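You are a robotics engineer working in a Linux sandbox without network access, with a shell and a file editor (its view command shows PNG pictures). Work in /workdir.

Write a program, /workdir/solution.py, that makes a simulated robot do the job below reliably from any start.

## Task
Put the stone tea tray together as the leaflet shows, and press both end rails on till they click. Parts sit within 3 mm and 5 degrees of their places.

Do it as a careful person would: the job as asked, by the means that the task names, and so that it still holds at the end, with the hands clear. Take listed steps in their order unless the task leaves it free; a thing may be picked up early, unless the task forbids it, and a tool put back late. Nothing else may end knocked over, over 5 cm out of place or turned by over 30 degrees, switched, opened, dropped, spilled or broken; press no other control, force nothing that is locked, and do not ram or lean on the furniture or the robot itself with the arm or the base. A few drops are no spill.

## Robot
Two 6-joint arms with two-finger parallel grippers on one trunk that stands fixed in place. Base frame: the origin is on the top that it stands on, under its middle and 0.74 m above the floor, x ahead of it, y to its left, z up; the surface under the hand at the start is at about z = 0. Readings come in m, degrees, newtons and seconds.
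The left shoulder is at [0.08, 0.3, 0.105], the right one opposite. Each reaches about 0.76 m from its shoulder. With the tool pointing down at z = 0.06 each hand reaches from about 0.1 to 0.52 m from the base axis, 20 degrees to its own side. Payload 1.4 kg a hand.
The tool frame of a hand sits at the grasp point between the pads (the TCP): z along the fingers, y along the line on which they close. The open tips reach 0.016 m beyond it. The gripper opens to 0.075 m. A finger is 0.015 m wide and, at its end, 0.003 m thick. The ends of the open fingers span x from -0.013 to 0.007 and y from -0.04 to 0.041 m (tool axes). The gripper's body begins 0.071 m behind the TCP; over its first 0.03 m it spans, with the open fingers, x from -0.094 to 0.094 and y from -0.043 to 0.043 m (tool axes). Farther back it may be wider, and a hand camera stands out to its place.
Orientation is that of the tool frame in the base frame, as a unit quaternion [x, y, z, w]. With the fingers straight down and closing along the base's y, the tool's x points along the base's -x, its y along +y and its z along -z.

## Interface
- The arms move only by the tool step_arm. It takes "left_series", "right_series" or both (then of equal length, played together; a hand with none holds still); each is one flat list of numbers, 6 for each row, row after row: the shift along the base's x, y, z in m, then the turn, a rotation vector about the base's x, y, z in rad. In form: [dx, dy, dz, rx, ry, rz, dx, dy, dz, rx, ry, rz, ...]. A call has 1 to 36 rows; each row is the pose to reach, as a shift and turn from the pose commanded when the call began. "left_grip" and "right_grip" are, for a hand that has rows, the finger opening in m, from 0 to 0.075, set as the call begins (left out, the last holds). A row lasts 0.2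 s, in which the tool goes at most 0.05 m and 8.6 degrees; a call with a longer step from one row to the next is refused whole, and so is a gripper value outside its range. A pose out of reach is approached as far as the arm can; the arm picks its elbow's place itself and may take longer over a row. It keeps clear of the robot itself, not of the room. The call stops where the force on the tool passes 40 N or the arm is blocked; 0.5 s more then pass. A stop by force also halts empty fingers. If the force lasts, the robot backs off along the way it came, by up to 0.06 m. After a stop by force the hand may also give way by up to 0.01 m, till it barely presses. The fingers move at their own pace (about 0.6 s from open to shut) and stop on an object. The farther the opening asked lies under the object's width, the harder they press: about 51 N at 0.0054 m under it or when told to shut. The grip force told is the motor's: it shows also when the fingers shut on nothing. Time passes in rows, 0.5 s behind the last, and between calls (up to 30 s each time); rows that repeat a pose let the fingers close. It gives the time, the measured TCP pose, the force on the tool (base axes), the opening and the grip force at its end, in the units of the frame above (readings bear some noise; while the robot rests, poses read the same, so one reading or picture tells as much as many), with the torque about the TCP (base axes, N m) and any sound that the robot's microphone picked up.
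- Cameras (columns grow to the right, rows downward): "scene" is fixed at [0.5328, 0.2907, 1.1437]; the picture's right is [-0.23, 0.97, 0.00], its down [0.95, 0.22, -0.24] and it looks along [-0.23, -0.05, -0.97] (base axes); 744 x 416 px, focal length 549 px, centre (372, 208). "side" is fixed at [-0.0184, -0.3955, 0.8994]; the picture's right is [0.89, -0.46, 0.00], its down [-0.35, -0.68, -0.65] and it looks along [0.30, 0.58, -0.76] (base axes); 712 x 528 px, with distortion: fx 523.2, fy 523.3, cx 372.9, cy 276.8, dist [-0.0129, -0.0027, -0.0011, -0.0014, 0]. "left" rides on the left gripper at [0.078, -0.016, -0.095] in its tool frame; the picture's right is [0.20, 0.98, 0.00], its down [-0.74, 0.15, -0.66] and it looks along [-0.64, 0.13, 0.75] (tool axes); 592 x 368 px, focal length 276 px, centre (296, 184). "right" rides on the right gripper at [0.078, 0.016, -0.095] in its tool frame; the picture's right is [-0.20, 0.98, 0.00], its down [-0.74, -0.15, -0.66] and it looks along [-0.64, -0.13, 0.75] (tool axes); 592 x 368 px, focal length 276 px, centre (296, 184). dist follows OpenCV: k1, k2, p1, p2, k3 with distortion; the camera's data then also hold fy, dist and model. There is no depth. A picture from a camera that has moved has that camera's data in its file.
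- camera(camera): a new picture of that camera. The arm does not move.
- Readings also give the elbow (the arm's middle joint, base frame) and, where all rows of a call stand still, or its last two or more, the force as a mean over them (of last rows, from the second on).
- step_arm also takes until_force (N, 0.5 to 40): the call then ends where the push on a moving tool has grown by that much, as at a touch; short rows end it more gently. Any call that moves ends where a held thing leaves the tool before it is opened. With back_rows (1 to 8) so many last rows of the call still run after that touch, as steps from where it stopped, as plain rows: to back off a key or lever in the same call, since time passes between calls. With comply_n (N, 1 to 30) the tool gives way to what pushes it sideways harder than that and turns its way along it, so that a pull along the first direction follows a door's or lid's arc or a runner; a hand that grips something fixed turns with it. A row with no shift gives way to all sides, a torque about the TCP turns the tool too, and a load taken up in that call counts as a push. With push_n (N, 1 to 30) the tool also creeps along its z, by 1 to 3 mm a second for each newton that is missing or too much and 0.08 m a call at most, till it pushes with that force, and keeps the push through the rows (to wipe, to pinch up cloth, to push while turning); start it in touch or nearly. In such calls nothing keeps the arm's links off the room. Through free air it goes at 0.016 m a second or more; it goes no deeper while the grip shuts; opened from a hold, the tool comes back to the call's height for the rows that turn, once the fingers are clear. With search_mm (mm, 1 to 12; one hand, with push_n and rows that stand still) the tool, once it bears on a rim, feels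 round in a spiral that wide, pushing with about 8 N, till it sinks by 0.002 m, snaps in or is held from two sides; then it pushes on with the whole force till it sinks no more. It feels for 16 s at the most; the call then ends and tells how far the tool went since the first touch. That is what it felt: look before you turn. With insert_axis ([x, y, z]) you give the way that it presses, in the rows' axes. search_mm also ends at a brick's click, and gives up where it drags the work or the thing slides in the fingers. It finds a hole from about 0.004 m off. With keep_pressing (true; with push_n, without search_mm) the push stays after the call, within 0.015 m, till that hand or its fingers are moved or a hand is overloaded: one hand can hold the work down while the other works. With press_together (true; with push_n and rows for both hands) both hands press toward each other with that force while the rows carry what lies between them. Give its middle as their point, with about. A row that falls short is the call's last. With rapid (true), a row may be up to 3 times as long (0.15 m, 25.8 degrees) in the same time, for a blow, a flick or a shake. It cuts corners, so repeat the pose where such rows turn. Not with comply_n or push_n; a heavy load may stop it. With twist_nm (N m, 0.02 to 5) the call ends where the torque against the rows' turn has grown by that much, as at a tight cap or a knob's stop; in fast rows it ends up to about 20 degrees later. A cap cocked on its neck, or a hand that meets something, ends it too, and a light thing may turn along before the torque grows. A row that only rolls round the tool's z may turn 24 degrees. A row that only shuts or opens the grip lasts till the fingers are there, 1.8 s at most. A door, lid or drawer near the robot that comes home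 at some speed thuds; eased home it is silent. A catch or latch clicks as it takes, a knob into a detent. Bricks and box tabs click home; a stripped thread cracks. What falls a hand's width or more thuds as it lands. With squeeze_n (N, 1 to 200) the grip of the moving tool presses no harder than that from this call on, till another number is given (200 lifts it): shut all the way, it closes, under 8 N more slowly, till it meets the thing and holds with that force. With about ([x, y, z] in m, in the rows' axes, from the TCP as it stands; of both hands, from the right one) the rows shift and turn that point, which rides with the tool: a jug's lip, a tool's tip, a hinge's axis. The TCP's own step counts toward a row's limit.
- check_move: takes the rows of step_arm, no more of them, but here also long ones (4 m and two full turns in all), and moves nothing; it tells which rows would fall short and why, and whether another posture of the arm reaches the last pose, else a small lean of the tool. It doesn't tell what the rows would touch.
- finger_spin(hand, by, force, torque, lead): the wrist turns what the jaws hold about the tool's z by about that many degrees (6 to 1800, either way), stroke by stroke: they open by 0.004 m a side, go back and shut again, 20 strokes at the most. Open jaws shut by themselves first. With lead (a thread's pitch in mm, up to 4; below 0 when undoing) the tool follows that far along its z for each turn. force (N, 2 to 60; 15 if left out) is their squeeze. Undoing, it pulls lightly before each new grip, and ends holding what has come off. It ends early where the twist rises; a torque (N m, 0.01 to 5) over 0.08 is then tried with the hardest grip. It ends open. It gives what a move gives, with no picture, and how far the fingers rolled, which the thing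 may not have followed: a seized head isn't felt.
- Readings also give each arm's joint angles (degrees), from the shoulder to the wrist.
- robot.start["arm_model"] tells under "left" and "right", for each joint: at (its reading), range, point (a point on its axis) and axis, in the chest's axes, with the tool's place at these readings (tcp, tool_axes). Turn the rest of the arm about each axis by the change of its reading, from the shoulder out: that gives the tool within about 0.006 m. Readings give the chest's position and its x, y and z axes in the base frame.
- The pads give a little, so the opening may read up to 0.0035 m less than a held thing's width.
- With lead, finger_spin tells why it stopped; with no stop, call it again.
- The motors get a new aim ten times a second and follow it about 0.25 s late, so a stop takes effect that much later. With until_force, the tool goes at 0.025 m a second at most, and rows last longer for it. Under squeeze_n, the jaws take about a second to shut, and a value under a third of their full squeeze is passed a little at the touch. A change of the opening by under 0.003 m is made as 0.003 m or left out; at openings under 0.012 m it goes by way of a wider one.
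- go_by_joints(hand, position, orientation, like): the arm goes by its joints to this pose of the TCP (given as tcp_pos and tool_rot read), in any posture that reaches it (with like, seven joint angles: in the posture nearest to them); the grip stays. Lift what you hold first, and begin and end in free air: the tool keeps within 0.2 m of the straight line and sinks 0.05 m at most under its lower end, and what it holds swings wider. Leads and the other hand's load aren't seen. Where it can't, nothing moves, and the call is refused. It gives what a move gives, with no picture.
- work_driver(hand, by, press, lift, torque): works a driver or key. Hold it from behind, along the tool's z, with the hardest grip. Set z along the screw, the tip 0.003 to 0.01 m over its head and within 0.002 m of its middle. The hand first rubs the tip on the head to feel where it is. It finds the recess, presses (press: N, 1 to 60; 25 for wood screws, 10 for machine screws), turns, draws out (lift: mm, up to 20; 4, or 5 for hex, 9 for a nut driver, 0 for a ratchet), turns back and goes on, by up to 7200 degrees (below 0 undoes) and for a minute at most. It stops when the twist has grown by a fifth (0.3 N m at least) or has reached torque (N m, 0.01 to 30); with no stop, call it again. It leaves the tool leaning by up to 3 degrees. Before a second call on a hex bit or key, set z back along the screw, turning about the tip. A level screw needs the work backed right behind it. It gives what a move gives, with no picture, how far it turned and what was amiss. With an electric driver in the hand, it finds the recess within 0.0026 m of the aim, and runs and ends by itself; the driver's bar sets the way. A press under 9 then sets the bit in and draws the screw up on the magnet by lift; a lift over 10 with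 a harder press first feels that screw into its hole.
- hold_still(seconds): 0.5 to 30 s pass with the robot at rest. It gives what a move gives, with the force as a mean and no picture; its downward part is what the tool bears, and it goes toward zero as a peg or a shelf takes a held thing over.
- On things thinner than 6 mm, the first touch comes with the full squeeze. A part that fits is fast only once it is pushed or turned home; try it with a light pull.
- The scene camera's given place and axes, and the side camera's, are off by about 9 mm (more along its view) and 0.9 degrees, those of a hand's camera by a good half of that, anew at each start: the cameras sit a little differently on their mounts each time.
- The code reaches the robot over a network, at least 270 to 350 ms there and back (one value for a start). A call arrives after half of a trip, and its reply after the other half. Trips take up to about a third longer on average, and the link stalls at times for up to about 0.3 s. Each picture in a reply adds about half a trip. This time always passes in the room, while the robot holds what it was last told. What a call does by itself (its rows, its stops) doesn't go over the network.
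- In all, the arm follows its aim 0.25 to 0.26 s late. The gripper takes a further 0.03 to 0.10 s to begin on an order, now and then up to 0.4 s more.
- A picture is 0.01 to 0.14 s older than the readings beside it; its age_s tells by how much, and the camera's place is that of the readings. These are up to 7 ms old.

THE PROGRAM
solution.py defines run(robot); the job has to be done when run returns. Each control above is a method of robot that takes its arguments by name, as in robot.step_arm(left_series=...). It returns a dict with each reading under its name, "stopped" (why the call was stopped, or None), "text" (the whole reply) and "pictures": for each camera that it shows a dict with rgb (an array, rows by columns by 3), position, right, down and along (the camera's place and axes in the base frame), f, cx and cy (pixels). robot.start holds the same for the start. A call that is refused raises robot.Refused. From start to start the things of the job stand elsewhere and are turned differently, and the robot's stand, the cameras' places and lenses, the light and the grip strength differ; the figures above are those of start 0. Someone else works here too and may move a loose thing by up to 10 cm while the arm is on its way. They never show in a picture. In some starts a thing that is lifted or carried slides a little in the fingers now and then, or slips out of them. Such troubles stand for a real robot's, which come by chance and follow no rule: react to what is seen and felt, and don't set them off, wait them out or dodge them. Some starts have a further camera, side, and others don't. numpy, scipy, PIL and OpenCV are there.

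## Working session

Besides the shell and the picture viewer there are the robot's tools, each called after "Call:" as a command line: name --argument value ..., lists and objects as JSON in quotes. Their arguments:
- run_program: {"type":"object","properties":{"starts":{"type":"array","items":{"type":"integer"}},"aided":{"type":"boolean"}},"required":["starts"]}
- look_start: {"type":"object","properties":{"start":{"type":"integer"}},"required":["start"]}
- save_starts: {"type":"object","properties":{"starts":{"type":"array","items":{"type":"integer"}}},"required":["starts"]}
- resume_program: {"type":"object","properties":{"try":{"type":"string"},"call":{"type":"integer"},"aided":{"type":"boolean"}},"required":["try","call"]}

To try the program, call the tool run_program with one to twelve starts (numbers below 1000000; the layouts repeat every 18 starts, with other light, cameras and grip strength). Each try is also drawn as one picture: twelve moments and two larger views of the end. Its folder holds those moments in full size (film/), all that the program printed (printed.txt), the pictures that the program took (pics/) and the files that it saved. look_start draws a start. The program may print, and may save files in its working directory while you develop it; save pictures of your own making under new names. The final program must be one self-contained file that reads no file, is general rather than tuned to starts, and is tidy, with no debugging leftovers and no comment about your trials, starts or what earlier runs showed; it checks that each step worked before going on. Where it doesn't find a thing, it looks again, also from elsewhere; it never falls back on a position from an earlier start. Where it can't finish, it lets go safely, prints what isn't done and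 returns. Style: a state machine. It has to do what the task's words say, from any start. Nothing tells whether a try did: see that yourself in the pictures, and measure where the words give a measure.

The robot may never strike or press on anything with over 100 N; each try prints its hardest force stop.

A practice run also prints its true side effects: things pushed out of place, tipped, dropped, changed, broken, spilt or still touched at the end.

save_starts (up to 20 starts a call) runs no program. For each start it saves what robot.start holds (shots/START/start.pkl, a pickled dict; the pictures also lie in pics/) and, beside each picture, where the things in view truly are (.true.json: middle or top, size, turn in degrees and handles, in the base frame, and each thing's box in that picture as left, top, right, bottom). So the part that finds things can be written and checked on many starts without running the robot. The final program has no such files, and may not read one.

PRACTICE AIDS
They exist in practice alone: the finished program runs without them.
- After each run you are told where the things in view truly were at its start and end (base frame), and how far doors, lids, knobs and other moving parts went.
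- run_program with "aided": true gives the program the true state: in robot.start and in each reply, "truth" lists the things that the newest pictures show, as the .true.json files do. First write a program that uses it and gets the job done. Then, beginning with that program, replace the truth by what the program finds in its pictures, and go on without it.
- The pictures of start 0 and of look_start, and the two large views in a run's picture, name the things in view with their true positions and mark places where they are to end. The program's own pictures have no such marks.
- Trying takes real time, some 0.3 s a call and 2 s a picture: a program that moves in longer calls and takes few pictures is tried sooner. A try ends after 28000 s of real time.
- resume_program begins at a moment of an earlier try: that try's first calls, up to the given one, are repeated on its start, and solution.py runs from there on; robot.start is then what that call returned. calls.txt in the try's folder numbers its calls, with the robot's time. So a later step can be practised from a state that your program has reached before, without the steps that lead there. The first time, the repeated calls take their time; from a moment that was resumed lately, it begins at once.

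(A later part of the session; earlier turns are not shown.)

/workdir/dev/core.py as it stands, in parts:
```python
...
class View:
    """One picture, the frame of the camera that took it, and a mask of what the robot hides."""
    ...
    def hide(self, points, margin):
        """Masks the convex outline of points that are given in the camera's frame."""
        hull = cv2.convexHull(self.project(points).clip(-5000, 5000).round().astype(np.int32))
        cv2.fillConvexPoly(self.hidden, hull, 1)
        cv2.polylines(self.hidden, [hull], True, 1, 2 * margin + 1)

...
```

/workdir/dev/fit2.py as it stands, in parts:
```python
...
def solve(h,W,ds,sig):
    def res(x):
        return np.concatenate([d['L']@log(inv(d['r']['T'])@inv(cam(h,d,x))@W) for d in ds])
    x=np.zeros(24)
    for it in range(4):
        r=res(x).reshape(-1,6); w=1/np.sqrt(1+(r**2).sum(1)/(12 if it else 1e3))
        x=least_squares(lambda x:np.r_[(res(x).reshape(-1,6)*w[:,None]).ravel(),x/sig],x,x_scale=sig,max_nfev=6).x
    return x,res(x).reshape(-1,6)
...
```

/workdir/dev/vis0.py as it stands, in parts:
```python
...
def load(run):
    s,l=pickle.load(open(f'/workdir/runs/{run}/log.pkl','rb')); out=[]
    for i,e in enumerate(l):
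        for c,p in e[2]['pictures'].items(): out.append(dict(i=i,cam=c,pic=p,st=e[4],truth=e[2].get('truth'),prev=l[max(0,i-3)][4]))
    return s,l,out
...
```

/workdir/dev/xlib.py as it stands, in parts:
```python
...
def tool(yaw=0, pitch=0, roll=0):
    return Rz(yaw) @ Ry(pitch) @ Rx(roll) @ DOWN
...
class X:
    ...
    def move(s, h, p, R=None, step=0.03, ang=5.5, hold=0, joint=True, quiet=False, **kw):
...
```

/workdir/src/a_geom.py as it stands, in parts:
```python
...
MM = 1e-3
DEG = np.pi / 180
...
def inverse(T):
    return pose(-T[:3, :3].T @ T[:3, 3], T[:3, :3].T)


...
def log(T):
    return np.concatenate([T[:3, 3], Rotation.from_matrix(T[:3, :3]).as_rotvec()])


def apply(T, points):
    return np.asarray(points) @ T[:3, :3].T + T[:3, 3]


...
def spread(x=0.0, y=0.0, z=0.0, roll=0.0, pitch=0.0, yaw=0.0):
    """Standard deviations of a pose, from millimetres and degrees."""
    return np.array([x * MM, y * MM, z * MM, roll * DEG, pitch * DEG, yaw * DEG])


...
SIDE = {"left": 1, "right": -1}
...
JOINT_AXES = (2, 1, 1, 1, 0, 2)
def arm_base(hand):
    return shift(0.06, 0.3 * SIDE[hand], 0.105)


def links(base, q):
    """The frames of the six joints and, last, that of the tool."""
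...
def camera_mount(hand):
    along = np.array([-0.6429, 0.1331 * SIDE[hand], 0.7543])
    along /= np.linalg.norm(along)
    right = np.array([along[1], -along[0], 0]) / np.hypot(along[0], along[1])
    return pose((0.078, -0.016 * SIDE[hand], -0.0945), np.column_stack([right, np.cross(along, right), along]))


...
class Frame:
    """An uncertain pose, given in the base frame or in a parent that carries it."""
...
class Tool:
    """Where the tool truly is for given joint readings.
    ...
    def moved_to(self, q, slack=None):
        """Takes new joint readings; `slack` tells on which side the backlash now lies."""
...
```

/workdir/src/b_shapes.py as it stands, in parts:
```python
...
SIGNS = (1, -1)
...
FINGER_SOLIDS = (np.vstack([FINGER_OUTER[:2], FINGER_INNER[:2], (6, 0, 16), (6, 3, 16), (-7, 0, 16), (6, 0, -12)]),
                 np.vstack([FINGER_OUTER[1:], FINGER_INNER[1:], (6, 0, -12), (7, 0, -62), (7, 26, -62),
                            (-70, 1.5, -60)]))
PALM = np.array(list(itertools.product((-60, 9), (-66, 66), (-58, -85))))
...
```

```bash
cd /workdir; cat src/d_survey.py; cat dev/t6.py; cat dev/t5.py
```

```text
# ---------------------------------------------------------------- finding things on the table

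Sighting = namedtuple("Sighting", "kind pose score")
Plate = namedtuple("Plate", "image seen")
PLATE_ORIGIN, PLATE_STEP, PLATE_SIZE = np.array([-0.06, -0.95]), 2.5 * MM, (350, 760)


def plate_points():
    return PLATE_ORIGIN + PLATE_STEP * np.stack(np.meshgrid(*map(np.arange, PLATE_SIZE), indexing="ij"), -1)


def flatten(views, height):
    """The level plane at a height, as a camera's views show it where the robot leaves it free."""
    points = np.concatenate([plate_points(), np.full((*PLATE_SIZE, 1), height)], -1)
    total, count = np.zeros((*PLATE_SIZE, 3), np.float32), np.zeros(PLATE_SIZE, np.float32)
    for view in views:
        local = apply(inverse(view.camera.world), points)
        pixels = view.project(local)
        seen = view.shows(pixels, 1) & (local[..., 2] > 0.05)
        total += view.sample(pixels) * seen[..., None]
        count += seen
    return Plate(total / np.maximum(count, 1)[..., None], count > 0)


def strip(x0, x1, y, count):
    return np.column_stack([np.linspace(x0, x1, count), np.full(count, y)]) * MM


def ring(x, y, count):
    """Points round a rectangle, leaving out its corners."""
    along, across = (strip(20 - a, a - 20, b, count) for a, b in ((x, y), (y, x)))
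    return np.vstack([along, -along, across[:, ::-1], -across[:, ::-1]])


class Overview:
    """Colour cues in the views of one camera, and templates that find the things in them."""

    def __init__(self, views):
        self.low, self.high = flatten(views, 0.012), flatten(views, 0.05)
        self.eye = views[0].camera.world[:3, 3]
        x, y = plate_points().transpose(2, 0, 1)
        ahead = self.low.seen & (x > 0.05) & (x < 0.5) & (np.abs(y) < 0.45)
        colours = self.low.image[ahead][::7] + 1
        hue = np.log(colours[:, 0] / colours[:, 1])
        crowd = [(np.abs(hue - h) < 0.06).sum() for h in hue[::20]]
        self.table_colour = np.median(colours[np.abs(hue - hue[::20][np.argmax(crowd)]) < 0.06], axis=0)
        self.cues = {**self.colour_cues(self.low), **{"high " + k: v for k, v in self.colour_cues(self.high).items()}}
        table = (self.cues["table"] > 0.6).astype(np.uint8)
        table = cv2.morphologyEx(table, cv2.MORPH_OPEN, np.ones((7, 7)))
        self.top = np.zeros(PLATE_SIZE, np.uint8)
        cv2.fillConvexPoly(self.top, cv2.convexHull(cv2.findNonZero(table)), 1)
        self.open = cv2.erode(self.top, np.ones((3, 3))).astype(np.float32)

    def colour_cues(self, plate):
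        red, green, blue = ((plate.image + 1) / self.table_colour).transpose(2, 0, 1)
        hue = np.log(green / red)
        cues = {"table": ((0.17 - hue) / 0.07).clip(0, 1) * ((red - 0.3) / 0.15).clip(0, 1),
                "pale": np.minimum(green - 1, 2.5 * (green - blue)).clip(-0.05, 0.6),
                "dark": (0.6 * (1 - red) + hue.clip(-0.1, 0.25)) - 1.5 * (green - 1.1).clip(0),
                "stone": ((hue - 0.12) / 0.12).clip(0, 1) * ((0.85 - red) / 0.15).clip(0, 1),
                "white": ((np.minimum(green, blue) - 0.9) / 0.4).clip(0, 1) * ((hue - 0.12) / 0.12).clip(0, 1)
                * ((blue / green - 0.85) / 0.1).clip(0, 1)}
        return {name: np.where(plate.seen, cue, np.nan).astype(np.float32) for name, cue in cues.items()}

    @staticmethod
    def cells(places, points):
        """Plate coordinates of template points, for rows of x, y and heading."""
        cos, sin = np.cos(places[:, 2:] * DEG), np.sin(places[:, 2:] * DEG)
        x = places[:, :1] + cos * points[:, 0] - sin * points[:, 1] - PLATE_ORIGIN[0]
        y = places[:, 1:2] + sin * points[:, 0] + cos * points[:, 1] - PLATE_ORIGIN[1]
        return (y / PLATE_STEP).astype(np.float32), (x / PLATE_STEP).astype(np.float32)

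    def read(self, cue, places, points):
        image = self.cues[cue] if isinstance(cue, str) else cue
        return cv2.remap(image, *self.cells(places, points), cv2.INTER_LINEAR,
                         borderMode=cv2.BORDER_CONSTANT, borderValue=np.nan)

    def share(self, cue, places, points, unseen=0.4):
        return np.nan_to_num(self.read(cue, places, points), nan=unseen).mean(1)

    def bar_score(self, places, cue, length, width, level):
        """How well a bar stands out from both its flanks along its length, and not beyond."""
        half = length / 2
        stations = np.concatenate([np.linspace(5 - half, half - 5, 16), *(s * (half + np.array([6, 13, 22])) for s in SIGNS)])
        lines = [self.read(cue, places, np.column_stack([stations, np.full(22, y)]) * MM)
                 for y in (5.5 - width / 2, width / 2 - 5.5, -width / 2 - 6, width / 2 + 6)]
        ridge = np.tanh((np.minimum(lines[0], lines[1]) - np.fmax(lines[2], lines[3])) / level)
        ridge = np.nan_to_num(ridge.clip(-0.2) * self.read(self.open, places, np.column_stack([stations, np.zeros(22)]) * MM), nan=0.3)
        return 0.8 * ridge[:, :16].mean(1) + 0.2 * ridge[:, [0, 15]].mean(1) - 0.5 * ridge[:, 16:].clip(0).mean(1)

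    def score(self, kind, places):
        if kind is TRAY:
            return (self.share("high stone", places, ring(128, 95, 8)) + 0.3 * self.share("high stone", places, ring(132, 99, 8))
                    - 0.3 * self.share("high stone", places, ring(141, 108, 8)) - 0.7 * self.share("high stone", places, ring(165, 132, 8)))
        if kind is PAN:
            floor = self.share("white", places, np.vstack([ring(95, 62, 6), ring(55, 30, 3)]))
            return (floor - self.share("table", places, ring(112, 79, 8)) - 0.7 * self.share("white", places, ring(126, 93, 8))
                    - 0.4 * self.share("white", places, strip(-18, 18, 0, 5)) + 0.3 * self.share("table", places, ring(126, 93, 8)))
        length, width = (kind.shape.high - kind.shape.low)[:2] / MM
        return self.bar_score(places, *(("pale", length, width, 0.15) if kind.shape.colour is YELLOW else ("dark", length, width, 0.1)))

    def leaflet_score(self, places):
        """The leaflet's white foot, with no white before it or beyond its ends."""
        foot = self.share("white", places, np.vstack([strip(-200, 200, y, 14)[:, ::-1] for y in (4, 9)]))
        before = self.share("white", places, np.vstack([strip(-200, 200, y, 14)[:, ::-1] for y in (-6, -14)]))
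        beside = self.share("white", places, np.vstack([strip(220, 250, 6, 3)[:, ::-1] * (1, s) for s in SIGNS]))
        facing = np.cos((places[:, 2] - np.arctan2(places[:, 1], places[:, 0] + 0.5) / DEG) * DEG) > 0.7
        return (foot - before - 0.3 * beside) * facing

    def best_places(self, score, seeds, spacing, angles, count):
        """Local maxima of a template's score, from starting points on a grid."""
        centres = plate_points()[::spacing, ::spacing][seeds[::spacing, ::spacing]]
        if not len(centres):
            return []
        rough = np.array([score(np.column_stack([centres, np.full(len(centres), a)])) for a in angles])
        places, values = np.column_stack([centres, angles[rough.argmax(0)]]), rough.max(0)
        random, found = np.random.default_rng(0), []
        while len(found) < count and values.max() > 0.1:
            place = start = places[values.argmax()]
            for scale in (2, 1, 0.5, 0.3):
                steps = random.normal(size=(300, 3)) * (5 * MM, 2 * MM, 1) * scale
                steps[:, :2] = steps[:, :2] @ turn("z", place[2])[:2, :2].T
                tries = np.vstack([place, place + steps])
                place = tries[score(tries).argmax()]
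            found.append((score(place[None])[0], place))
            offsets = (places[:, :2] - start[:2]) @ turn("z", place[2])[:2, :2]
            values[(np.abs(offsets) < (0.06, 0.012)).all(1)] = 0
        return sorted(found, key=lambda entry: -entry[0])

    def claim(self, T, low, high, margin):
        """Takes the patch that a thing covers out of the search for others."""
        corners = apply(T, list(itertools.product(*zip(low - margin, high + margin))))
        corners = self.eye + (corners - self.eye) * ((0.012 - self.eye[2]) / (corners[:, 2] - self.eye[2]))[:, None]
        cells = ((corners[:, :2] - PLATE_ORIGIN) / PLATE_STEP).round().astype(np.int32)
        cv2.fillConvexPoly(self.open, cv2.convexHull(np.ascontiguousarray(cells[:, ::-1])), 0)

    def sighting(self, kind, value, place):
        """Moves a find from the plane that it was made in to the height of the thing's top."""
        plane, top = (0.05, 0.054) if kind is TRAY else (0.012, kind.rest + kind.shape.high[2] - 3 * MM)
        centre = self.eye[:2] + (place[:2] - self.eye[:2]) * (top - self.eye[2]) / (plane - self.eye[2])
        return Sighting(kind, shift(*centre, kind.rest) @ turn("z", place[2]), value)

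    def find_leaflet(self):
        seeds = (self.cues["white"] > 0.5) & (cv2.dilate(self.top, np.ones((9, 9))) > 0) & (plate_points()[..., 0] > 0.3)
        for value, place in self.best_places(self.leaflet_score, seeds, 3, np.arange(-60.0, 61, 3), 3)[:1]:
            if value > 0.45:
                T = shift(*place[:2]) @ turn("z", place[2])
                self.claim(T, np.array([0, -0.21, 0]), np.array([0.3, 0.21, 0.02]), 0.01)
                return T
        return None

    def find(self, kinds, limit, counts):
        """The best places for things of these kinds, none of them on the patch of another."""
        finds = []
        for kind in kinds:
            seeds, spacing, step = self.open > 0, 4, 6.0
            if kind not in (TRAY, PAN):
                cue = np.nan_to_num(self.cues["pale" if kind.shape.colour is YELLOW else "dark"])
                seeds, spacing, step = seeds & (cv2.GaussianBlur(cue, (0, 0), 1) > 0.05), 2, 3.0
            finds += [(value, place, kind) for value, place in self.best_places(
                lambda places: self.score(kind, places), seeds, spacing, np.arange(0, 180, step), 2 * counts[kind.name] + 2)]
        sightings = []
        for value, place, kind in sorted(finds, key=lambda entry: -entry[0]):
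            free = self.share(self.open, place[None], strip(-50, 50, 0, 9), 0)[0]
            if value > limit and free > 0.6 and sum(s.kind is kind for s in sightings) < counts[kind.name]:
                sightings.append(self.sighting(kind, value, place))
                self.claim(sightings[-1].pose, kind.shape.low, kind.shape.high, 3 * MM)
        return sightings
from t1 import *
import json
def hide_arm(v,h,q):
    fr=links(arm_base(h),q); Ci=inverse(v.camera.world); cube=np.array(list(itertools.product(SIGNS,repeat=3)))
    P=[fr[0,:3,3]*(1,1,0),*fr[1:5,:3,3]]
    for a,b,r in zip(P,P[1:],(.04,.045,.055,.045)): v.hide(apply(Ci,np.vstack([a+cube*r,b+cube*r])),2)
    v.hide(apply(Ci@fr[6],list(itertools.product((-.09,.015),(-.065,.065),(-.17,.016)))),2)
    v.hide(apply(Ci@fr[6],list(itertools.product((0,.11),(-.035,.035),(-.17,-.08)))),2)
KINDS=(TRAY,PAN,BEARER,PALE_SLAT,DARK_SLAT,RAIL,BLOCK)
def detect(views):
    o=Overview(views); cnt={k.name:k.count for k in KINDS}; lf=o.find_leaflet()
    S=o.find([TRAY],.3,cnt)+o.find([PAN],.3,cnt)+o.find([BEARER,PALE_SLAT],.3,cnt)+o.find([RAIL,DARK_SLAT],.25,cnt)+o.find([BLOCK],.5,cnt)
    return o,lf,S
def show(o,lf,S):
    im=np.ascontiguousarray((255*(o.low.image[...,::-1].clip(0,255)/255)**.7).astype('u1'))
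    def px(P): return np.ascontiguousarray(((P[:,:2]-PLATE_ORIGIN)/PLATE_STEP)[:,::-1].round().astype(np.int32))
    for s in S:
        l,h=s.kind.shape.low-.004,s.kind.shape.high+.004; P=px(apply(s.pose,[(l[0],l[1],0),(h[0],l[1],0),(h[0],h[1],0),(l[0],h[1],0)]))
        cv2.polylines(im,[P],True,[(255,255,0),(255,0,255),(0,0,255),(0,255,0),(255,0,0),(0,255,255),(255,255,255)][[k.name for k in KINDS].index(s.kind.name)],1)
    if lf is not None: cv2.polylines(im,[px(apply(lf,[(0,-.21,0),(0,.21,0)]))],False,(0,255,0),1)
    return im[20:300,70:730][::-1,::-1]
if __name__=='__main__':
  ims=[]
  for a in sys.argv[2:]:
    s=int(a); d=pickle.load(open(f'shots/{s}/start.pkl','rb')); F=Filter(); cn=sys.argv[1]; cam=Frame(F,campose(d['pictures'][cn]),spread()); v=View(d['pictures'][cn],cam)
    for h in SIDE: hide_arm(v,h,vis0.canon(h,d[h+'_joint angles']))
    t0=time.time(); o,lf,S=detect([v]); t0=time.time()-t0
    tr=[t for c in ('scene','side','left','right') for t in json.load(open(f'shots/{s}/pics/000_{c}.true.json'))['things']]; txt=''
    for k in KINDS:
        txt+=' '+k.name[:4]+':'
        for x in S:
            if x.kind is k:
                e=min([np.linalg.norm(x.pose[:2,3]-t['centre'][:2]) for t in tr if k.name.split()[-1] in t['name'].split()[-1] and ('slat' not in k.name or k.name==t['name'])]+[1])
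                txt+=' %d'%(x.score*100)+('!%d'%(e*1e3) if e>.03 else '')
    print(s,'%.1fs'%t0,lf is not None,txt); ims.append(show(o,lf,S))
  mont(ims[:15],'viz/a.png',3)
from t1 import *
def hide(v,cam,gap,m=3):
    Mi=inverse(cam.local); v.hide(apply(Mi,PALM*MM),m)
    for s in SIGNS:
        for S in FINGER_SOLIDS: v.hide(apply(Mi,(S*MM+(0,gap/2,0))*(1,s,1)),m)
E={m:[] for m in range(5)}
for s in (0,2,5,11):
    st,L=pickle.load(open(f'runs/009_start{s}/log.pkl','rb')); h='left'
    for tag,c,path,q0,q,o in L:
        if tag[:1]==('servo',): E[tag[1]].append(np.r_[(q-tag[2])*np.sign(tag[2]-q0),q-tag[2]])
        if tag[:1]==('j2',) and s in(0,5): print('j2',q-tag[1])
    t=[t for t in st['truth'] if 'stone' in t['name']][0]
    F=Filter(); tray=Frame(F,shift(*t['centre'][:2])@turn('z',t['yaw']),spread(.3,.3,.1,.05,.05,.3)); sh=tray_shape()
    tool=Tool(F,h,np.zeros(6)+20); cam=Frame(F,camera_mount(h),spread(3,3,6,.35,.35,.35),tool); rows=[]; D=[]
    for tag,c,path,q0,q,o in L:
        if c!='left': continue
        if path is not None: last=(path,q0,q,tag); tool.moved_to(q); continue
        p=o['pictures']['left']; q=solve_joints(arm_base(h),campose(p)@inverse(camera_mount(h))); D.append(q-last[2]); tool.moved_to(q,tool.slack)
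        v=View(p,cam)
        if tag=='cal':
            J=-adjoint(inverse(tool.world))@(cam.jacobian()-tool.jacobian()); r=Matcher(v,finger_shape(.075),inverse(cam.local),J@F.cov@J.T).run(); F.update(r.rows@J,r.residual)
        hide(v,cam,.075); J=tray.against(cam); m=Matcher(v,sh,inverse(cam.world)@tray.world,J@F.cov@J.T); r=m.run()
        if tag=='cal': F.update(r.rows@J,r.residual); print('cal q',round(r.quality,2),end=' '); continue
        A=r.rows@-adjoint(inverse(tray.world))@tool.twists(); dev=np.linalg.solve(A.T@A+np.eye(6)/np.array([.3,.05,.05,.3,.3,.3])**2,A.T@r.residual)+tool.deviation(q)
        rows.append(np.r_[q-last[1],last[0][-1]-q,dev,last[3][1] if last[3][0]=='servo' else 9])
    rows=np.array(rows); rows[:,12:18]-=rows[:,12:18].mean(0); print('\nreading diff',np.std(D,0),np.mean(D,0),'dev std',rows[:,12:18].std(0))
    if s in (0,5): print(rows[:,[18,0,6,12,4,16,5,17]])
for m,e in E.items(): e=np.array(e); print(m,'over',e[:,:6].mean(0),'bias',e[:,6:].mean(0),'rms',np.sqrt((e[:,6:]**2).mean(0)))
```

```bash
cd /workdir; cat dev/x2.py; cat dev/t1.py; cat dev/mont.py; ls runs/009_start0; ls shots/0 shots/0/pics; python3 -c "
import json;print(json.dumps(json.load(open('shots/0/pics/000_scene.true.json')))[:2500])"
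```

```text
import pickle
np.set_printoptions(precision=2,suppress=True,linewidth=200)
def canon(h,q):
    s=SIDE[h]; return np.array([-s*q[0],q[1],q[3],q[4],s*(q[5]-90),s*q[6]],float)
class XA:
    def __init__(s,robot,h,log):
        s.r,s.h,s.log=robot,h,log; s.b=arm_base(h); s.read(robot.start); s.cmd=s.fk(s.q); s.cq=s.q
    def fk(s,q): return links(s.b,q)[6]
    def read(s,o):
        h=s.h; q=canon(h,o[h+'_joint angles']); fr=links(s.b,q); ax=fr[range(6),:3,JOINT_AXES]; J=np.cross(ax,fr[6,:3,3]-fr[:6,:3,3]).T*DEG/1e-4*.06
        s.q=q+np.linalg.solve(J.T@J+np.eye(6),J.T@(np.array(o[h+'_tcp_pos'])-fr[6,:3,3])/1e-4*.06)
    def play(s,path,tag='',**k):
        Ts=[s.fk(q) for q in path]
        rows=[np.r_[T[:3,3]-s.cmd[:3,3],log(T@inverse(s.cmd))[3:]] for T in Ts]
        q0=s.q; o=s.r.step_arm(**{s.h+'_series':[float(x) for x in np.ravel(rows)]},**k); s.cmd=Ts[-1]; s.cq=path[-1]; s.read(o)
        s.log.append((tag,s.h,np.array(path),q0,s.q,{k:v for k,v in o.items() if k!='text'})); return o
    def go(s,q,tag='go'):
        n=int(np.ceil(abs(q-s.cq).max()/5))+2; return s.play([s.cq+(q-s.cq)*(k+1)/n for k in range(n)],tag)
    def pic(s,c,tag=''): s.log.append((tag,c,None,None,None,s.r.camera(camera=c)))
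def run(robot):
    L=[]; A={h:XA(robot,h,L) for h in SIDE}
    try:
        for h,a in A.items():
            q=solve_joints(a.b,a.b@shift(.2,0,.11)@turn('y',-15)@DOWN); q[0]=a.q[0]; a.go(q); q=q.copy(); q[0]=100*SIDE[h]; a.go(q); print(q)
        a.pic('scene'); a.pic('side')
        if MODE=='park': return
        t=[t for t in robot.start['truth'] if 'stone' in t['name']][0]; a=A['left']; rng=np.random.default_rng(0)
        q=a.cq.copy(); q[0]=-10; a.go(q)
        for yaw,pit,z in ((0,0,.14),(50,-10,.12),(-50,10,.11),(-80,0,.10)):
            q0=solve_joints(a.b,shift(t['centre'][0]-.02,t['centre'][1],z)@turn('z',yaw)@turn('y',pit)@DOWN); a.go(q0); a.pic('left','cal')
        T=a.fk(q0+.5); o=robot.go_by_joints(hand='left',position=[float(x) for x in T[:3,3]],orientation=[float(x) for x in Rotation.from_matrix(T[:3,:3]).as_quat()])
        print(o['text'][-400:],o['time']); a.read(o); a.cmd=T; a.cq=q0+.5; print(a.q-a.cq)
        B=np.array([.22,.6,.4,.2,.38,.2]); S=np.array([0,.12,0,0,0,0])
        for mode in range(5):
            for k in range(7):
                g=q0+rng.uniform(-1,1,6)*(.8 if k%2 else .3); sg=np.sign(g-a.q); g0=g-S; alt=np.array([1,1,-1,1,1,1])
                path=[[g0+sg*B,g0+sg*B,g0],[g0+sg*B]*3+[g0+sg*B/2,g0],[g0+sg*B*m for m in (1.8,-1.6,1.5,-1.4,1.3,-1.2,1.1,-1,.8,0)],
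                      [g0+sg*B*m for m in (1.5,1.5,-1.3,-1.3,1.15,1.15,-1,-1,.8,.8,-.6,0)],[g0+sg*B*m for m in (1.2,.3,1.2,.3,1.2,.3,1.1,0)]][mode]
                a.play(path,('servo',mode,g))
                if mode in (0,3): a.pic('left','sv')
        for k in range(4):
            g=a.q.copy(); g[1]+=2.5*(1 if k%2 else -1); g0=g-S; d=np.eye(6)[1]*np.sign(g[1]-a.q[1]); c=a.q-S
            a.play([c+(g0+d*B-c)*u for u in (.3,.6,.85,1,1)]+[g0],('j2',g)); a.pic('left','j2')
    finally:
        pickle.dump((robot.start,L),open('log.pkl','wb'))
import sys,time,pickle; sys.path.insert(0,'/workdir/dev')
from core import *
import vis0
from mont import mont
np.set_printoptions(precision=2,suppress=True,linewidth=200)
def campose(p): return vis0.campose(p)
def draw(view,ms,scale=1,gamma=.7):
    im=(255*(view.image[...,::-1].clip(0,255)/255.)**gamma).astype('u1'); im[view.hidden>0,0]=90
    im=cv2.resize(im,None,fx=scale,fy=scale,interpolation=cv2.INTER_CUBIC)
    for m in ms:
        if not hasattr(m,'detail'): continue
        ch,px,n,found,miss,ag,J=m.detail
        for p,a in zip(px+n*(found-miss)[:,None],ag): cv2.circle(im,tuple(((p+.5)*scale-.5).round().astype(int).tolist()),1,(0,255,0) if a>.3 else (0,0,255),-1)
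    return im
def calib(run,h,order=None,verbose=True):
    s,l,PP=vis0.load(run); PP=[p for p in PP if p['cam']==h]
    t=[t for t in PP[-1]['truth'] if 'stone' in t['name']][0]
    F=Filter(); tray=Frame(F,shift(*t['centre'][:2])@turn('z',t['yaw']),spread(.3,.3,.1,.05,.05,.3)); sh=tray_shape()
    tool=Tool(F,h,np.zeros(6)+20); cam=Frame(F,camera_mount(h),spread(3.5,3.5,5,.4,.4,.4),tool)
    out=[]
    for p in (PP if order is None else [PP[i] for i in order]):
        q=solve_joints(arm_base(h),campose(p['pic'])@inverse(camera_mount(h)))
        tool.moved_to(q,np.sign(q-vis0.canon(h,p['prev'][h+'_joint angles'])))
        v=View(p['pic'],cam); v.hidden=vis0.hand_mask(h,p['st'][h+'_finger_gap'],cam.local,10).astype('u1')
        J=tray.against(cam); t0=time.time(); m=Matcher(v,sh,inverse(cam.world)@tray.world,J@F.cov@J.T); r=m.run()
        if r is None: continue
        su=F.surprise(r.rows@J,r.residual)
        if verbose: print(p['i'],r.count,'q %.2f'%r.quality,'chi %.1f'%su,log(inverse(m.predicted)@r.pose)*np.r_[[1e3]*3,[57.3]*3],'%.2fs'%(time.time()-t0))
        if r.quality>.5: F.update(r.rows@J,r.residual)
        out.append((p,v,m,r,su))
    return F,tool,cam,out
if __name__=='__main__':
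    F,tool,cam,out=calib(sys.argv[1],sys.argv[2])
    print(tool.errors, log(inverse(camera_mount(sys.argv[2]))@cam.local)*1e3, log(inverse(arm_base(sys.argv[2]))@tool.base.local)*1e3)
    mont([draw(v,[m]) for p,v,m,r,su in out[:9]],'viz/a.png',3)
import sys, cv2, numpy as np, os
def mont(files, out, cols=2, scale=1.0, gamma=1.0):
    ims=[]
    for f in files:
        im=cv2.imread(f) if isinstance(f,str) else f
        if gamma!=1: im=(255*(im/255.)**gamma).astype(np.uint8)
        if scale!=1: im=cv2.resize(im,None,fx=scale,fy=scale,interpolation=cv2.INTER_CUBIC if scale>1 else cv2.INTER_AREA)
        if isinstance(f,str): cv2.putText(im,os.path.basename(f)[:-4],(3,14),0,0.45,(0,255,0),1)
        ims.append(im)
    H=max(i.shape[0] for i in ims); W=max(i.shape[1] for i in ims)
    rows=(len(ims)+cols-1)//cols
    c=np.zeros((H*rows,W*cols,3),np.uint8)
    for k,i in enumerate(ims): c[k//cols*H:k//cols*H+i.shape[0],k%cols*W:k%cols*W+i.shape[1]]=i
    cv2.imwrite(out,c)
if __name__=='__main__':
    mont(sys.argv[4:],'viz/a.png',int(sys.argv[1]),float(sys.argv[2]),float(sys.argv[3]))
calls.txt
film
film.png
log.pkl
pics
printed.txt
solution.py
shots/0:
pics
start.pkl

shots/0/pics:
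000_left.json
000_left.png
000_left.true.json
000_right.json
000_right.png
000_right.true.json
000_scene.json
000_scene.png
000_scene.true.json
000_side.json
000_side.png
000_side.true.json
{"time_s": 0.0, "things": [{"name": "stone tea tray", "centre": [0.372, 0.24, 0.027], "size": [0.27, 0.204, 0.054], "yaw": -85.0, "tilt": 0, "foot_top_z": [0.0, 0.055], "box": [291, 199, 438, 317]}, {"name": "drip pan", "centre": [0.33, 0.49, 0.01], "size": [0.236, 0.17, 0.02], "yaw": 0.0, "tilt": 0, "foot_top_z": [0.0, 0.02], "box": [438, 204, 536, 330]}, {"name": "notched bearer", "centre": [0.257, 0.62, 0.01], "size": [0.012, 0.191, 0.019], "yaw": -90.0, "tilt": 0, "foot_top_z": [0.0, 0.019], "box": [543, 202, 564, 291]}, {"name": "notched bearer", "centre": [0.407, 0.662, 0.01], "size": [0.012, 0.191, 0.019], "yaw": -95.0, "tilt": 0, "foot_top_z": [0.0, 0.019], "box": [548, 276, 578, 369]}, {"name": "pale slat", "centre": [0.371, -0.013, 0.007], "size": [0.24, 0.013, 0.013], "yaw": -3.0, "tilt": 0, "foot_top_z": [0.0, 0.013], "box": [228, 179, 271, 288]}, {"name": "dark slat", "centre": [0.249, -0.105, 0.007], "size": [0.24, 0.013, 0.013], "yaw": 0.0, "tilt": 0, "foot_top_z": [0.0, 0.013], "box": [206, 118, 243, 223]}, {"name": "pale slat", "centre": [0.342, 0.047, 0.007], "size": [0.24, 0.013, 0.013], "yaw": -6.0, "tilt": 0, "foot_top_z": [0.0, 0.013], "box": [257, 173, 304, 280]}, {"name": "pale slat", "centre": [0.44, -0.252, 0.007], "size": [0.24, 0.013, 0.013], "yaw": 16.0, "tilt": 0, "foot_top_z": [0.0, 0.013], "box": [125, 184, 138, 296]}, {"name": "pale slat", "centre": [0.311, -0.068, 0.007], "size": [0.24, 0.013, 0.013], "yaw": 1.0, "tilt": 0, "foot_top_z": [0.0, 0.013], "box": [214, 147, 251, 255]}, {"name": "dark slat", "centre": [0.339, -0.146, 0.007], "size": [0.24,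 0.013, 0.013], "yaw": 2.0, "tilt": 0, "foot_top_z": [0.0, 0.013], "box": [176, 151, 212, 260]}, {"name": "pale slat", "centre": [0.336, -0.18, 0.007], "size": [0.24, 0.013, 0.013], "yaw": 0.0, "tilt": 0, "foot_top_z": [0.0, 0.013], "box": [159, 147, 200, 255]}, {"name": "end rail", "centre": [0.155, 0.388, 0.015], "size": [0.03, 0.204, 0.023], "yaw": -6.0, "tilt": 0, "foot_top_z": [0.003, 0.026], "box": [435, 164, 503, 198]}, {"name": "end rail", "centre": [0.141, 0.084, 0.015], "size": [0.03, 0.204, 0.023], "yaw": 14.0, "tilt": 0, "foot_top_z": [0.003, 0.026], "box": [273, 132, 367, 149]}, {"name": "tea tray leaflet", "centre": [0.615, 0.241, 0.133], "size": [0.42, 0.193, 0.265], "yaw": -94.0, "tilt": 0, "foot_top_z": [0.0, 0.265], "box": [189, 300, 453, 416]}, {"name": "rail block", "centre": [0.155, 0.388, 0.007], "size": [0.11, 0.04, 0.014], "yaw": -96.0, "tilt": 0, "foot_
```

View /workdir/start0/pics/000_scene.png

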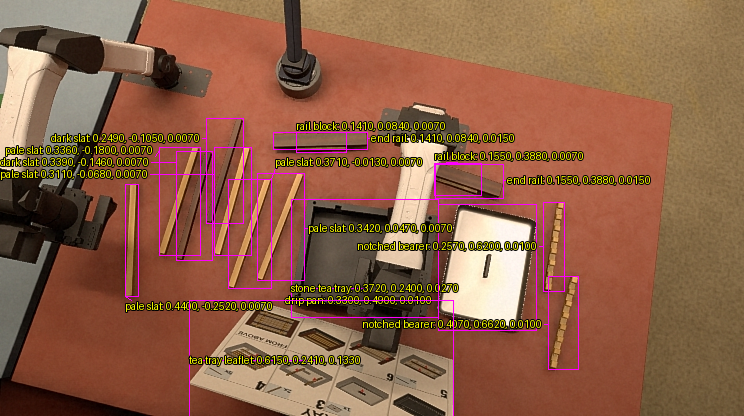

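View /workdir/start0/pics/000_side.png

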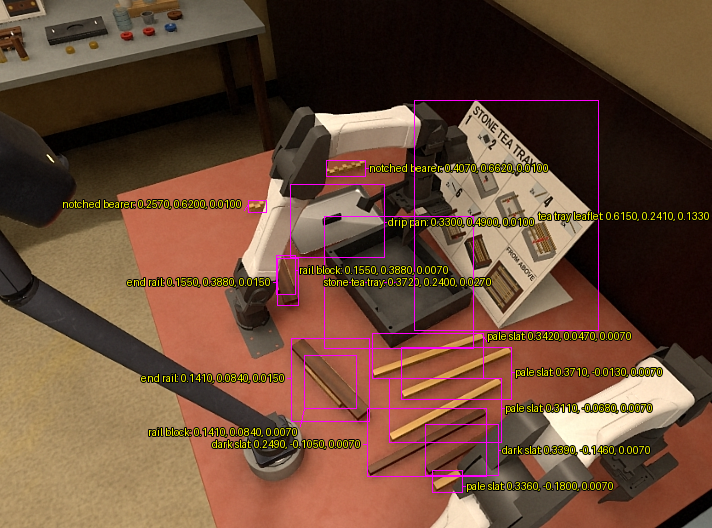

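```bash
cd /workdir; df -h . | tail -1; cat > dev/truth.py <<'E'
import json,glob,numpy as np
def things(s):
    out=[]
    for f in sorted(glob.glob(f'/workdir/shots/{s}/pics/*.true.json')):
        for t in json.load(open(f))['things']:
            if not any(t['name']==u['name'] and np.allclose(t['centre'],u['centre'],atol=2e-3) for u in out): out.append(t)
    return out
E
python3 - <<'E'
import sys; sys.path.insert(0,'dev'); from truth import *; import pickle
for s in range(18):
    T=things(s); d=pickle.load(open(f'shots/{s}/start.pkl','rb'))
    f=lambda t:'(%d,%d,%d)'%(t['centre'][0]*1e3,t['centre'][1]*1e3,t['yaw'])
    print(s,'cam',np.round(d['pictures']['scene']['position'],2),'tray',*[f(t) for t in T if 'stone' in t['name']],'rail',*[f(t) for t in T if 'end rail' in t['name']],'nb',sum('block' in t['name'] for t in T),*[t['name']+f(t)+str(t['size']) for t in T if not any(k in t['name'] for k in ('stone tea','rail','slat','bearer','drip','leaflet'))])
E
cat runs/009_start0/calls.txt | head -8; ls runs/009_start0/pics | head -5; python3 - <<'E'
import pickle
st,L=pickle.load(open('/workdir/runs/009_start0/log.pkl','rb'))
print(st['text'][:300]); print([k for k in L[0][5]]); print([k for k in st['pictures']['left']])
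E
```

```text
/dev/vda        252G  2.4G   79G   3% /
0 cam [0.53 0.29 1.14] tray (372,240,-85) rail (155,388,-6) (141,84,14) nb 2
1 cam [-0.21  0.1   1.49] tray (433,239,-92) rail (126,444,-175) (239,168,-29) nb 2
2 cam [0.02 0.28 1.2 ] tray (389,217,-97) rail (140,384,-2) (150,44,-5) nb 1 yellow tea caddy(320,-620,-90)[0.048, 0.048, 0.033]
3 cam [0.1  0.42 1.14] tray (432,174,-94) rail (217,326,-8) (147,74,9) nb 2
4 cam [0.13 0.38 1.12] tray (408,98,-8) rail (220,189,2) (145,123,172) nb 2
5 cam [ 0.22 -0.03  1.2 ] tray (387,176,-90) rail (206,297,24) (154,55,0) nb 2
6 cam [-0.05 -0.26  1.24] tray (409,-203,5) rail (162,-115,15) (182,-367,-8) nb 1
7 cam [-0.02  0.27  1.18] tray (367,240,-97) rail (141,375,-3) (117,112,0) nb 1 yellow tea caddy(320,-620,-90)[0.048, 0.048, 0.033] green tea caddy(220,-620,-90)[0.048, 0.048, 0.033]
8 cam [0.12 0.2  1.16] tray (405,174,-83) rail (162,476,-16) (164,96,12) nb 2
9 cam [0.02 0.14 1.16] tray (341,223,-108) rail (154,341,-5) (143,72,5) nb 2
10 cam [0.04 0.2  1.17] tray (414,157,86) rail (270,202,-179) (166,68,-18) nb 2
11 cam [0.28 0.1  1.24] tray (414,160,-91) rail (203,357,14) (151,105,-10) nb 2
12 cam [0.1  0.14 1.23] tray (432,169,-84) rail (245,279,-1) (158,261,3) nb 2
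13 cam [-0.19  0.38  1.43] tray (411,151,-88) rail (228,308,5) (153,58,-26) nb 2
14 cam [0.06 0.21 1.17] tray (363,148,177) rail (163,284,-13) (131,-33,15) nb 2
15 cam [0.46 0.31 1.22] tray (366,164,-92) rail (202,290,0) (152,54,-32) nb 2
16 cam [0.23 0.01 1.23] tray (398,242,-92) rail (186,317,12) (127,89,-166) nb 2
17 cam [0.05 0.12 1.23] tray (365,226,68) rail (164,368,-10) (158,127,-4) nb 2
1 2.9 s step_arm
2 8.4 s step_arm
3 11.4 s step_arm
4 16.8 s step_arm
5 17.2 s camera
6 17.7 s camera
7 23.7 s step_arm
8 26.3 s step_arm
000_left.json
000_left.png
000_right.json
000_right.png
000_scene.json
time: 0.0
left_tcp_pos: [0.3976, 0.2958, 0.1154]
left_tool_rot: [-0.001, 1.0, -0.003, -0.006]
left_force: [0.0, 0.0, 0.7]
left_ft_torque: [0.0, -0.01, 0.03]
left_finger_gap: 0.0749
left_gripper_force: 0.0
left_joint angles: [0.4, 25.3, 0.0, 75.9, 79.6, 89.6, 0.5]
left_elbow: [0.1929, 0.2988, 0.344]

['stopped', 'time', 'left_tcp_pos', 'left_tool_rot', 'left_force', 'left_ft_torque', 'left_finger_gap', 'left_gripper_force', 'left_joint angles', 'left_elbow', 'right_tcp_pos', 'right_tool_rot', 'right_force', 'right_ft_torque', 'right_finger_gap', 'right_gripper_force', 'right_joint angles', 'right_elbow', "left joints allow a turn about the tool's z of", 'chest position', 'chest axes', 'truth', 'pictures']
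['position', 'right', 'down', 'along', 'f', 'cx', 'cy', 'age_s', 'rgb']
```

```bash
cd /workdir; cat > src/e_arm.py <<'E'


# ---------------------------------------------------------------- moving an arm

class Setback(Exception):
    """A step did not work; the message tells what was seen or felt."""


class Arm:
    """Moves one arm along paths of joint angles, and takes its hand camera's pictures."""
    FRICTION = np.array([0.22, 0.6, 0.4, 0.2, 0.38, 0.2])
    SAG = np.array([0, 0.12, 0, 0, 0, 0])
    WIDE_OPEN = 0.075

    def __init__(self, robot, estimate, hand):
        self.robot, self.hand, self.base = robot, hand, arm_base(hand)
        self.reply = robot.start
        self.tool = Tool(estimate, hand, self.joints())
        self.camera = Frame(estimate, camera_mount(hand), spread(3, 3, 6, 0.35, 0.35, 0.35), self.tool)
        self.aim, self.aim_known = self.tool.q, False

    @property
    def gap(self):
        return self.reply[self.hand + "_finger_gap"]

    def joints(self):
        """The joint readings, with their rounding evened out by the reading of the TCP."""
        side, read = SIDE[self.hand], self.reply[self.hand + "_joint angles"]
        q = np.array([-side * read[0], read[1], read[3], read[4], side * (read[5] - 90), side * read[6]], float)
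        frames = links(self.base, q)
        J = np.cross(frames[range(6), :3, JOINT_AXES], frames[6, :3, 3] - frames[:6, :3, 3]).T * DEG
        miss = self.reply[self.hand + "_tcp_pos"] - frames[6, :3, 3]
        return q + np.linalg.solve(J.T @ J + np.eye(6) / 600 ** 2, J.T @ miss)

    def note(self, reply, path):
        """Takes in a reply, and works out from the commanded path where the backlash lies."""
        q, slack = self.tool.q, self.tool.slack
        self.reply = reply
        for aim in path:
            dragged = np.clip(q, aim + self.SAG - self.FRICTION, aim + self.SAG + self.FRICTION)
            q, slack = dragged, np.clip(slack + (dragged - q) / 0.14, -1, 1)
        reached = self.joints()
        self.tool.moved_to(reached, slack if np.abs(path[-1] - path[0]).max() > 3 else None)
        self.aim = path[-1]
        if reply["stopped"] or any("out of reach" in key for key in reply):
            self.aim, self.aim_known = reached, False

    def play(self, path, **options):
        """Commands one row for each set of joint angles; gives the reason of a stop, if any."""
        for first in range(0, len(path), 30):
            part, start = path[first:first + 30], links(self.base, self.aim)[6]
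            poses = [links(self.base, q)[6] for q in part]
            rows = [np.concatenate([T[:3, 3] - start[:3, 3], log(T @ inverse(start))[3:]]) for T in poses]
            reply = self.robot.step_arm(**{self.hand + "_series": np.ravel(rows).tolist()}, **options)
            self.note(reply, [self.aim, *part])
            if reply["stopped"]:
                return reply["stopped"]
        return None

    def follow(self, path, **options):
        stopped = self.play(path, **options)
        if stopped:
            raise Setback(f"the {self.hand} arm was stopped: {stopped}")

    def drag(self, start, goal):
        """The extra command that overcomes the friction of the joints that have to move."""
        return np.sign(goal - start) * self.FRICTION * (np.abs(goal - start) > 0.08)

    def landing(self, goal, drag):
        return [goal - self.SAG + share * drag for share in (1, 1, 0.5, 0)]

    def glide(self, goal, step=6 * MM, **options):
        """A short, exact move."""
        start = self.tool.q
        drag = self.drag(start, goal)
        count = 1 + int(stride(self.base, start, goal, step))
        path = [start + (goal - start) * (k + 1) / count - self.SAG + drag for k in range(count)]
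        self.follow(path + self.landing(goal, drag), **options)

    def travel(self, corners, **options):
        """A long move through free air, by way of the given joint angles."""
        fine = densify([self.aim + self.SAG, *corners], 2.0)
        way = np.cumsum([0] + [stride(self.base, a, b, 0.03) + 1e-6 for a, b in zip(fine, fine[1:])])
        count = int(way[-1]) + 4
        speed = np.minimum(np.minimum(np.arange(count) + 1, count - np.arange(count)), 3)
        marks = np.cumsum(speed) / speed.sum() * way[-1]
        path = np.column_stack([np.interp(marks, way, column) for column in fine.T]) - self.SAG
        self.follow([*path, *self.landing(fine[-1], self.drag(fine[max(-4, -len(fine))], fine[-1]))], **options)
        if not self.aim_known:
            self.fix_aim()

    def fix_aim(self):
        """Sets the commanded pose outright, since rows only count from it."""
        T = links(self.base, self.aim)[6]
        try:
            reply = self.robot.go_by_joints(hand=self.hand, position=T[:3, 3].tolist(),
                                            orientation=Rotation.from_matrix(T[:3, :3]).as_quat().tolist())
        except self.robot.Refused:
            return
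        self.aim_known = True
        self.note(reply, [self.aim])

    def relax(self):
        """Takes away what the arm presses with."""
        self.follow([(self.aim + self.tool.q - self.SAG) / 2, self.tool.q - self.SAG])

    def opening(self, gap):
        return {self.hand + "_grip": float(min(gap, self.WIDE_OPEN))}

    def grip(self, gap):
        self.play([self.aim], **self.opening(gap))

    def look(self):
        view = View(self.robot.camera(camera=self.hand)["pictures"][self.hand], self.camera)
        return view

    def hide_fingers(self, view):
        to_camera = inverse(self.camera.local)
        view.hide(apply(to_camera, PALM * MM), 3)
        for solid, side in itertools.product(FINGER_SOLIDS, SIGNS):
            view.hide(apply(to_camera, (solid * MM + (0, self.gap / 2, 0)) * (1, side, 1)), 3)
        return view


def stride(base, start, goal, step):
    """How many rows of this length a move between two sets of joint angles takes."""
    change = log(inverse(links(base, start)[6]) @ links(base, goal)[6])
    return max(np.linalg.norm(change[:3]), np.linalg.norm(change[3:]) * 0.31, np.abs(goal - start).max() * 0.004) / step


def densify(corners, step):
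    path = [corners[0]]
    for a, b in zip(corners, corners[1:]):
        path += list(np.linspace(a, b, 2 + int(np.abs(b - a).max() / step))[1:])
    return np.array(path)
E
python3 - <<'E'
import sys; sys.path.insert(0,'/workdir/dev')
import pickle,numpy as np
for s in (0,2,5,11):
    st,L=pickle.load(open(f'/workdir/runs/009_start{s}/log.pkl','rb'))
    print(s,[ (np.round(q-path[-1],2).tolist()) for tag,c,path,q0,q,o in L[:4] if path is not None][1::2])
for s in (6,7):
    d=pickle.load(open(f'/workdir/shots/{s}/start.pkl','rb')); print(d['left_tcp_pos'],d['left_joint angles'],d['right_tcp_pos'],d['right_joint angles'])
E
grep -h -i -o "sound[^\"]*" -r runs/*/printed.txt | head; python3 dev/mont.py 2 1 0.8 runs/009_start{0,2,5,11}/pics/005_scene.png 2>&1 | tail -1; ls runs/009_start0/pics | grep scene
```

```text
0 [[-0.21, 0.07, -0.2, -0.1, -0.01, -0.1], [0.47, -0.0, 0.1, -0.03, -0.02, -0.09]]
2 [[-0.14, 0.11, -0.08, -0.03, -0.03, 0.01], [0.47, -0.09, -0.2, -0.05, -0.33, -0.09]]
5 [[-0.6, -0.2, -0.02, 0.34, 0.2, 0.3], [0.02, -0.18, -0.09, 0.16, 0.02, 0.09]]
11 [[-0.63, -0.12, 0.18, -0.33, 0.08, 0.11], [0.11, -0.22, 0.26, -0.17, 0.01, 0.2]]
[0.3938, 0.296, 0.1161] [0.5, 25.3, 0.0, 76.0, 80.4, 89.7, 0.5] [0.1882, -0.6286, 0.1183] [-62.2, 21.7, 0.0, 80.2, 77.7, 90.5, -61.9]
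[0.1884, 0.6281, 0.1183] [-62.1, 21.6, 0.0, 80.3, 77.8, 90.4, -61.8] [0.3975, -0.2959, 0.1255] [0.5, 25.5, 0.0, 73.3, 82.0, 89.6, 0.5]
TypeError: unsupported operand type(s) for /: 'NoneType' and 'float'
000_scene.json
000_scene.png
007_scene.json
007_scene.png
```

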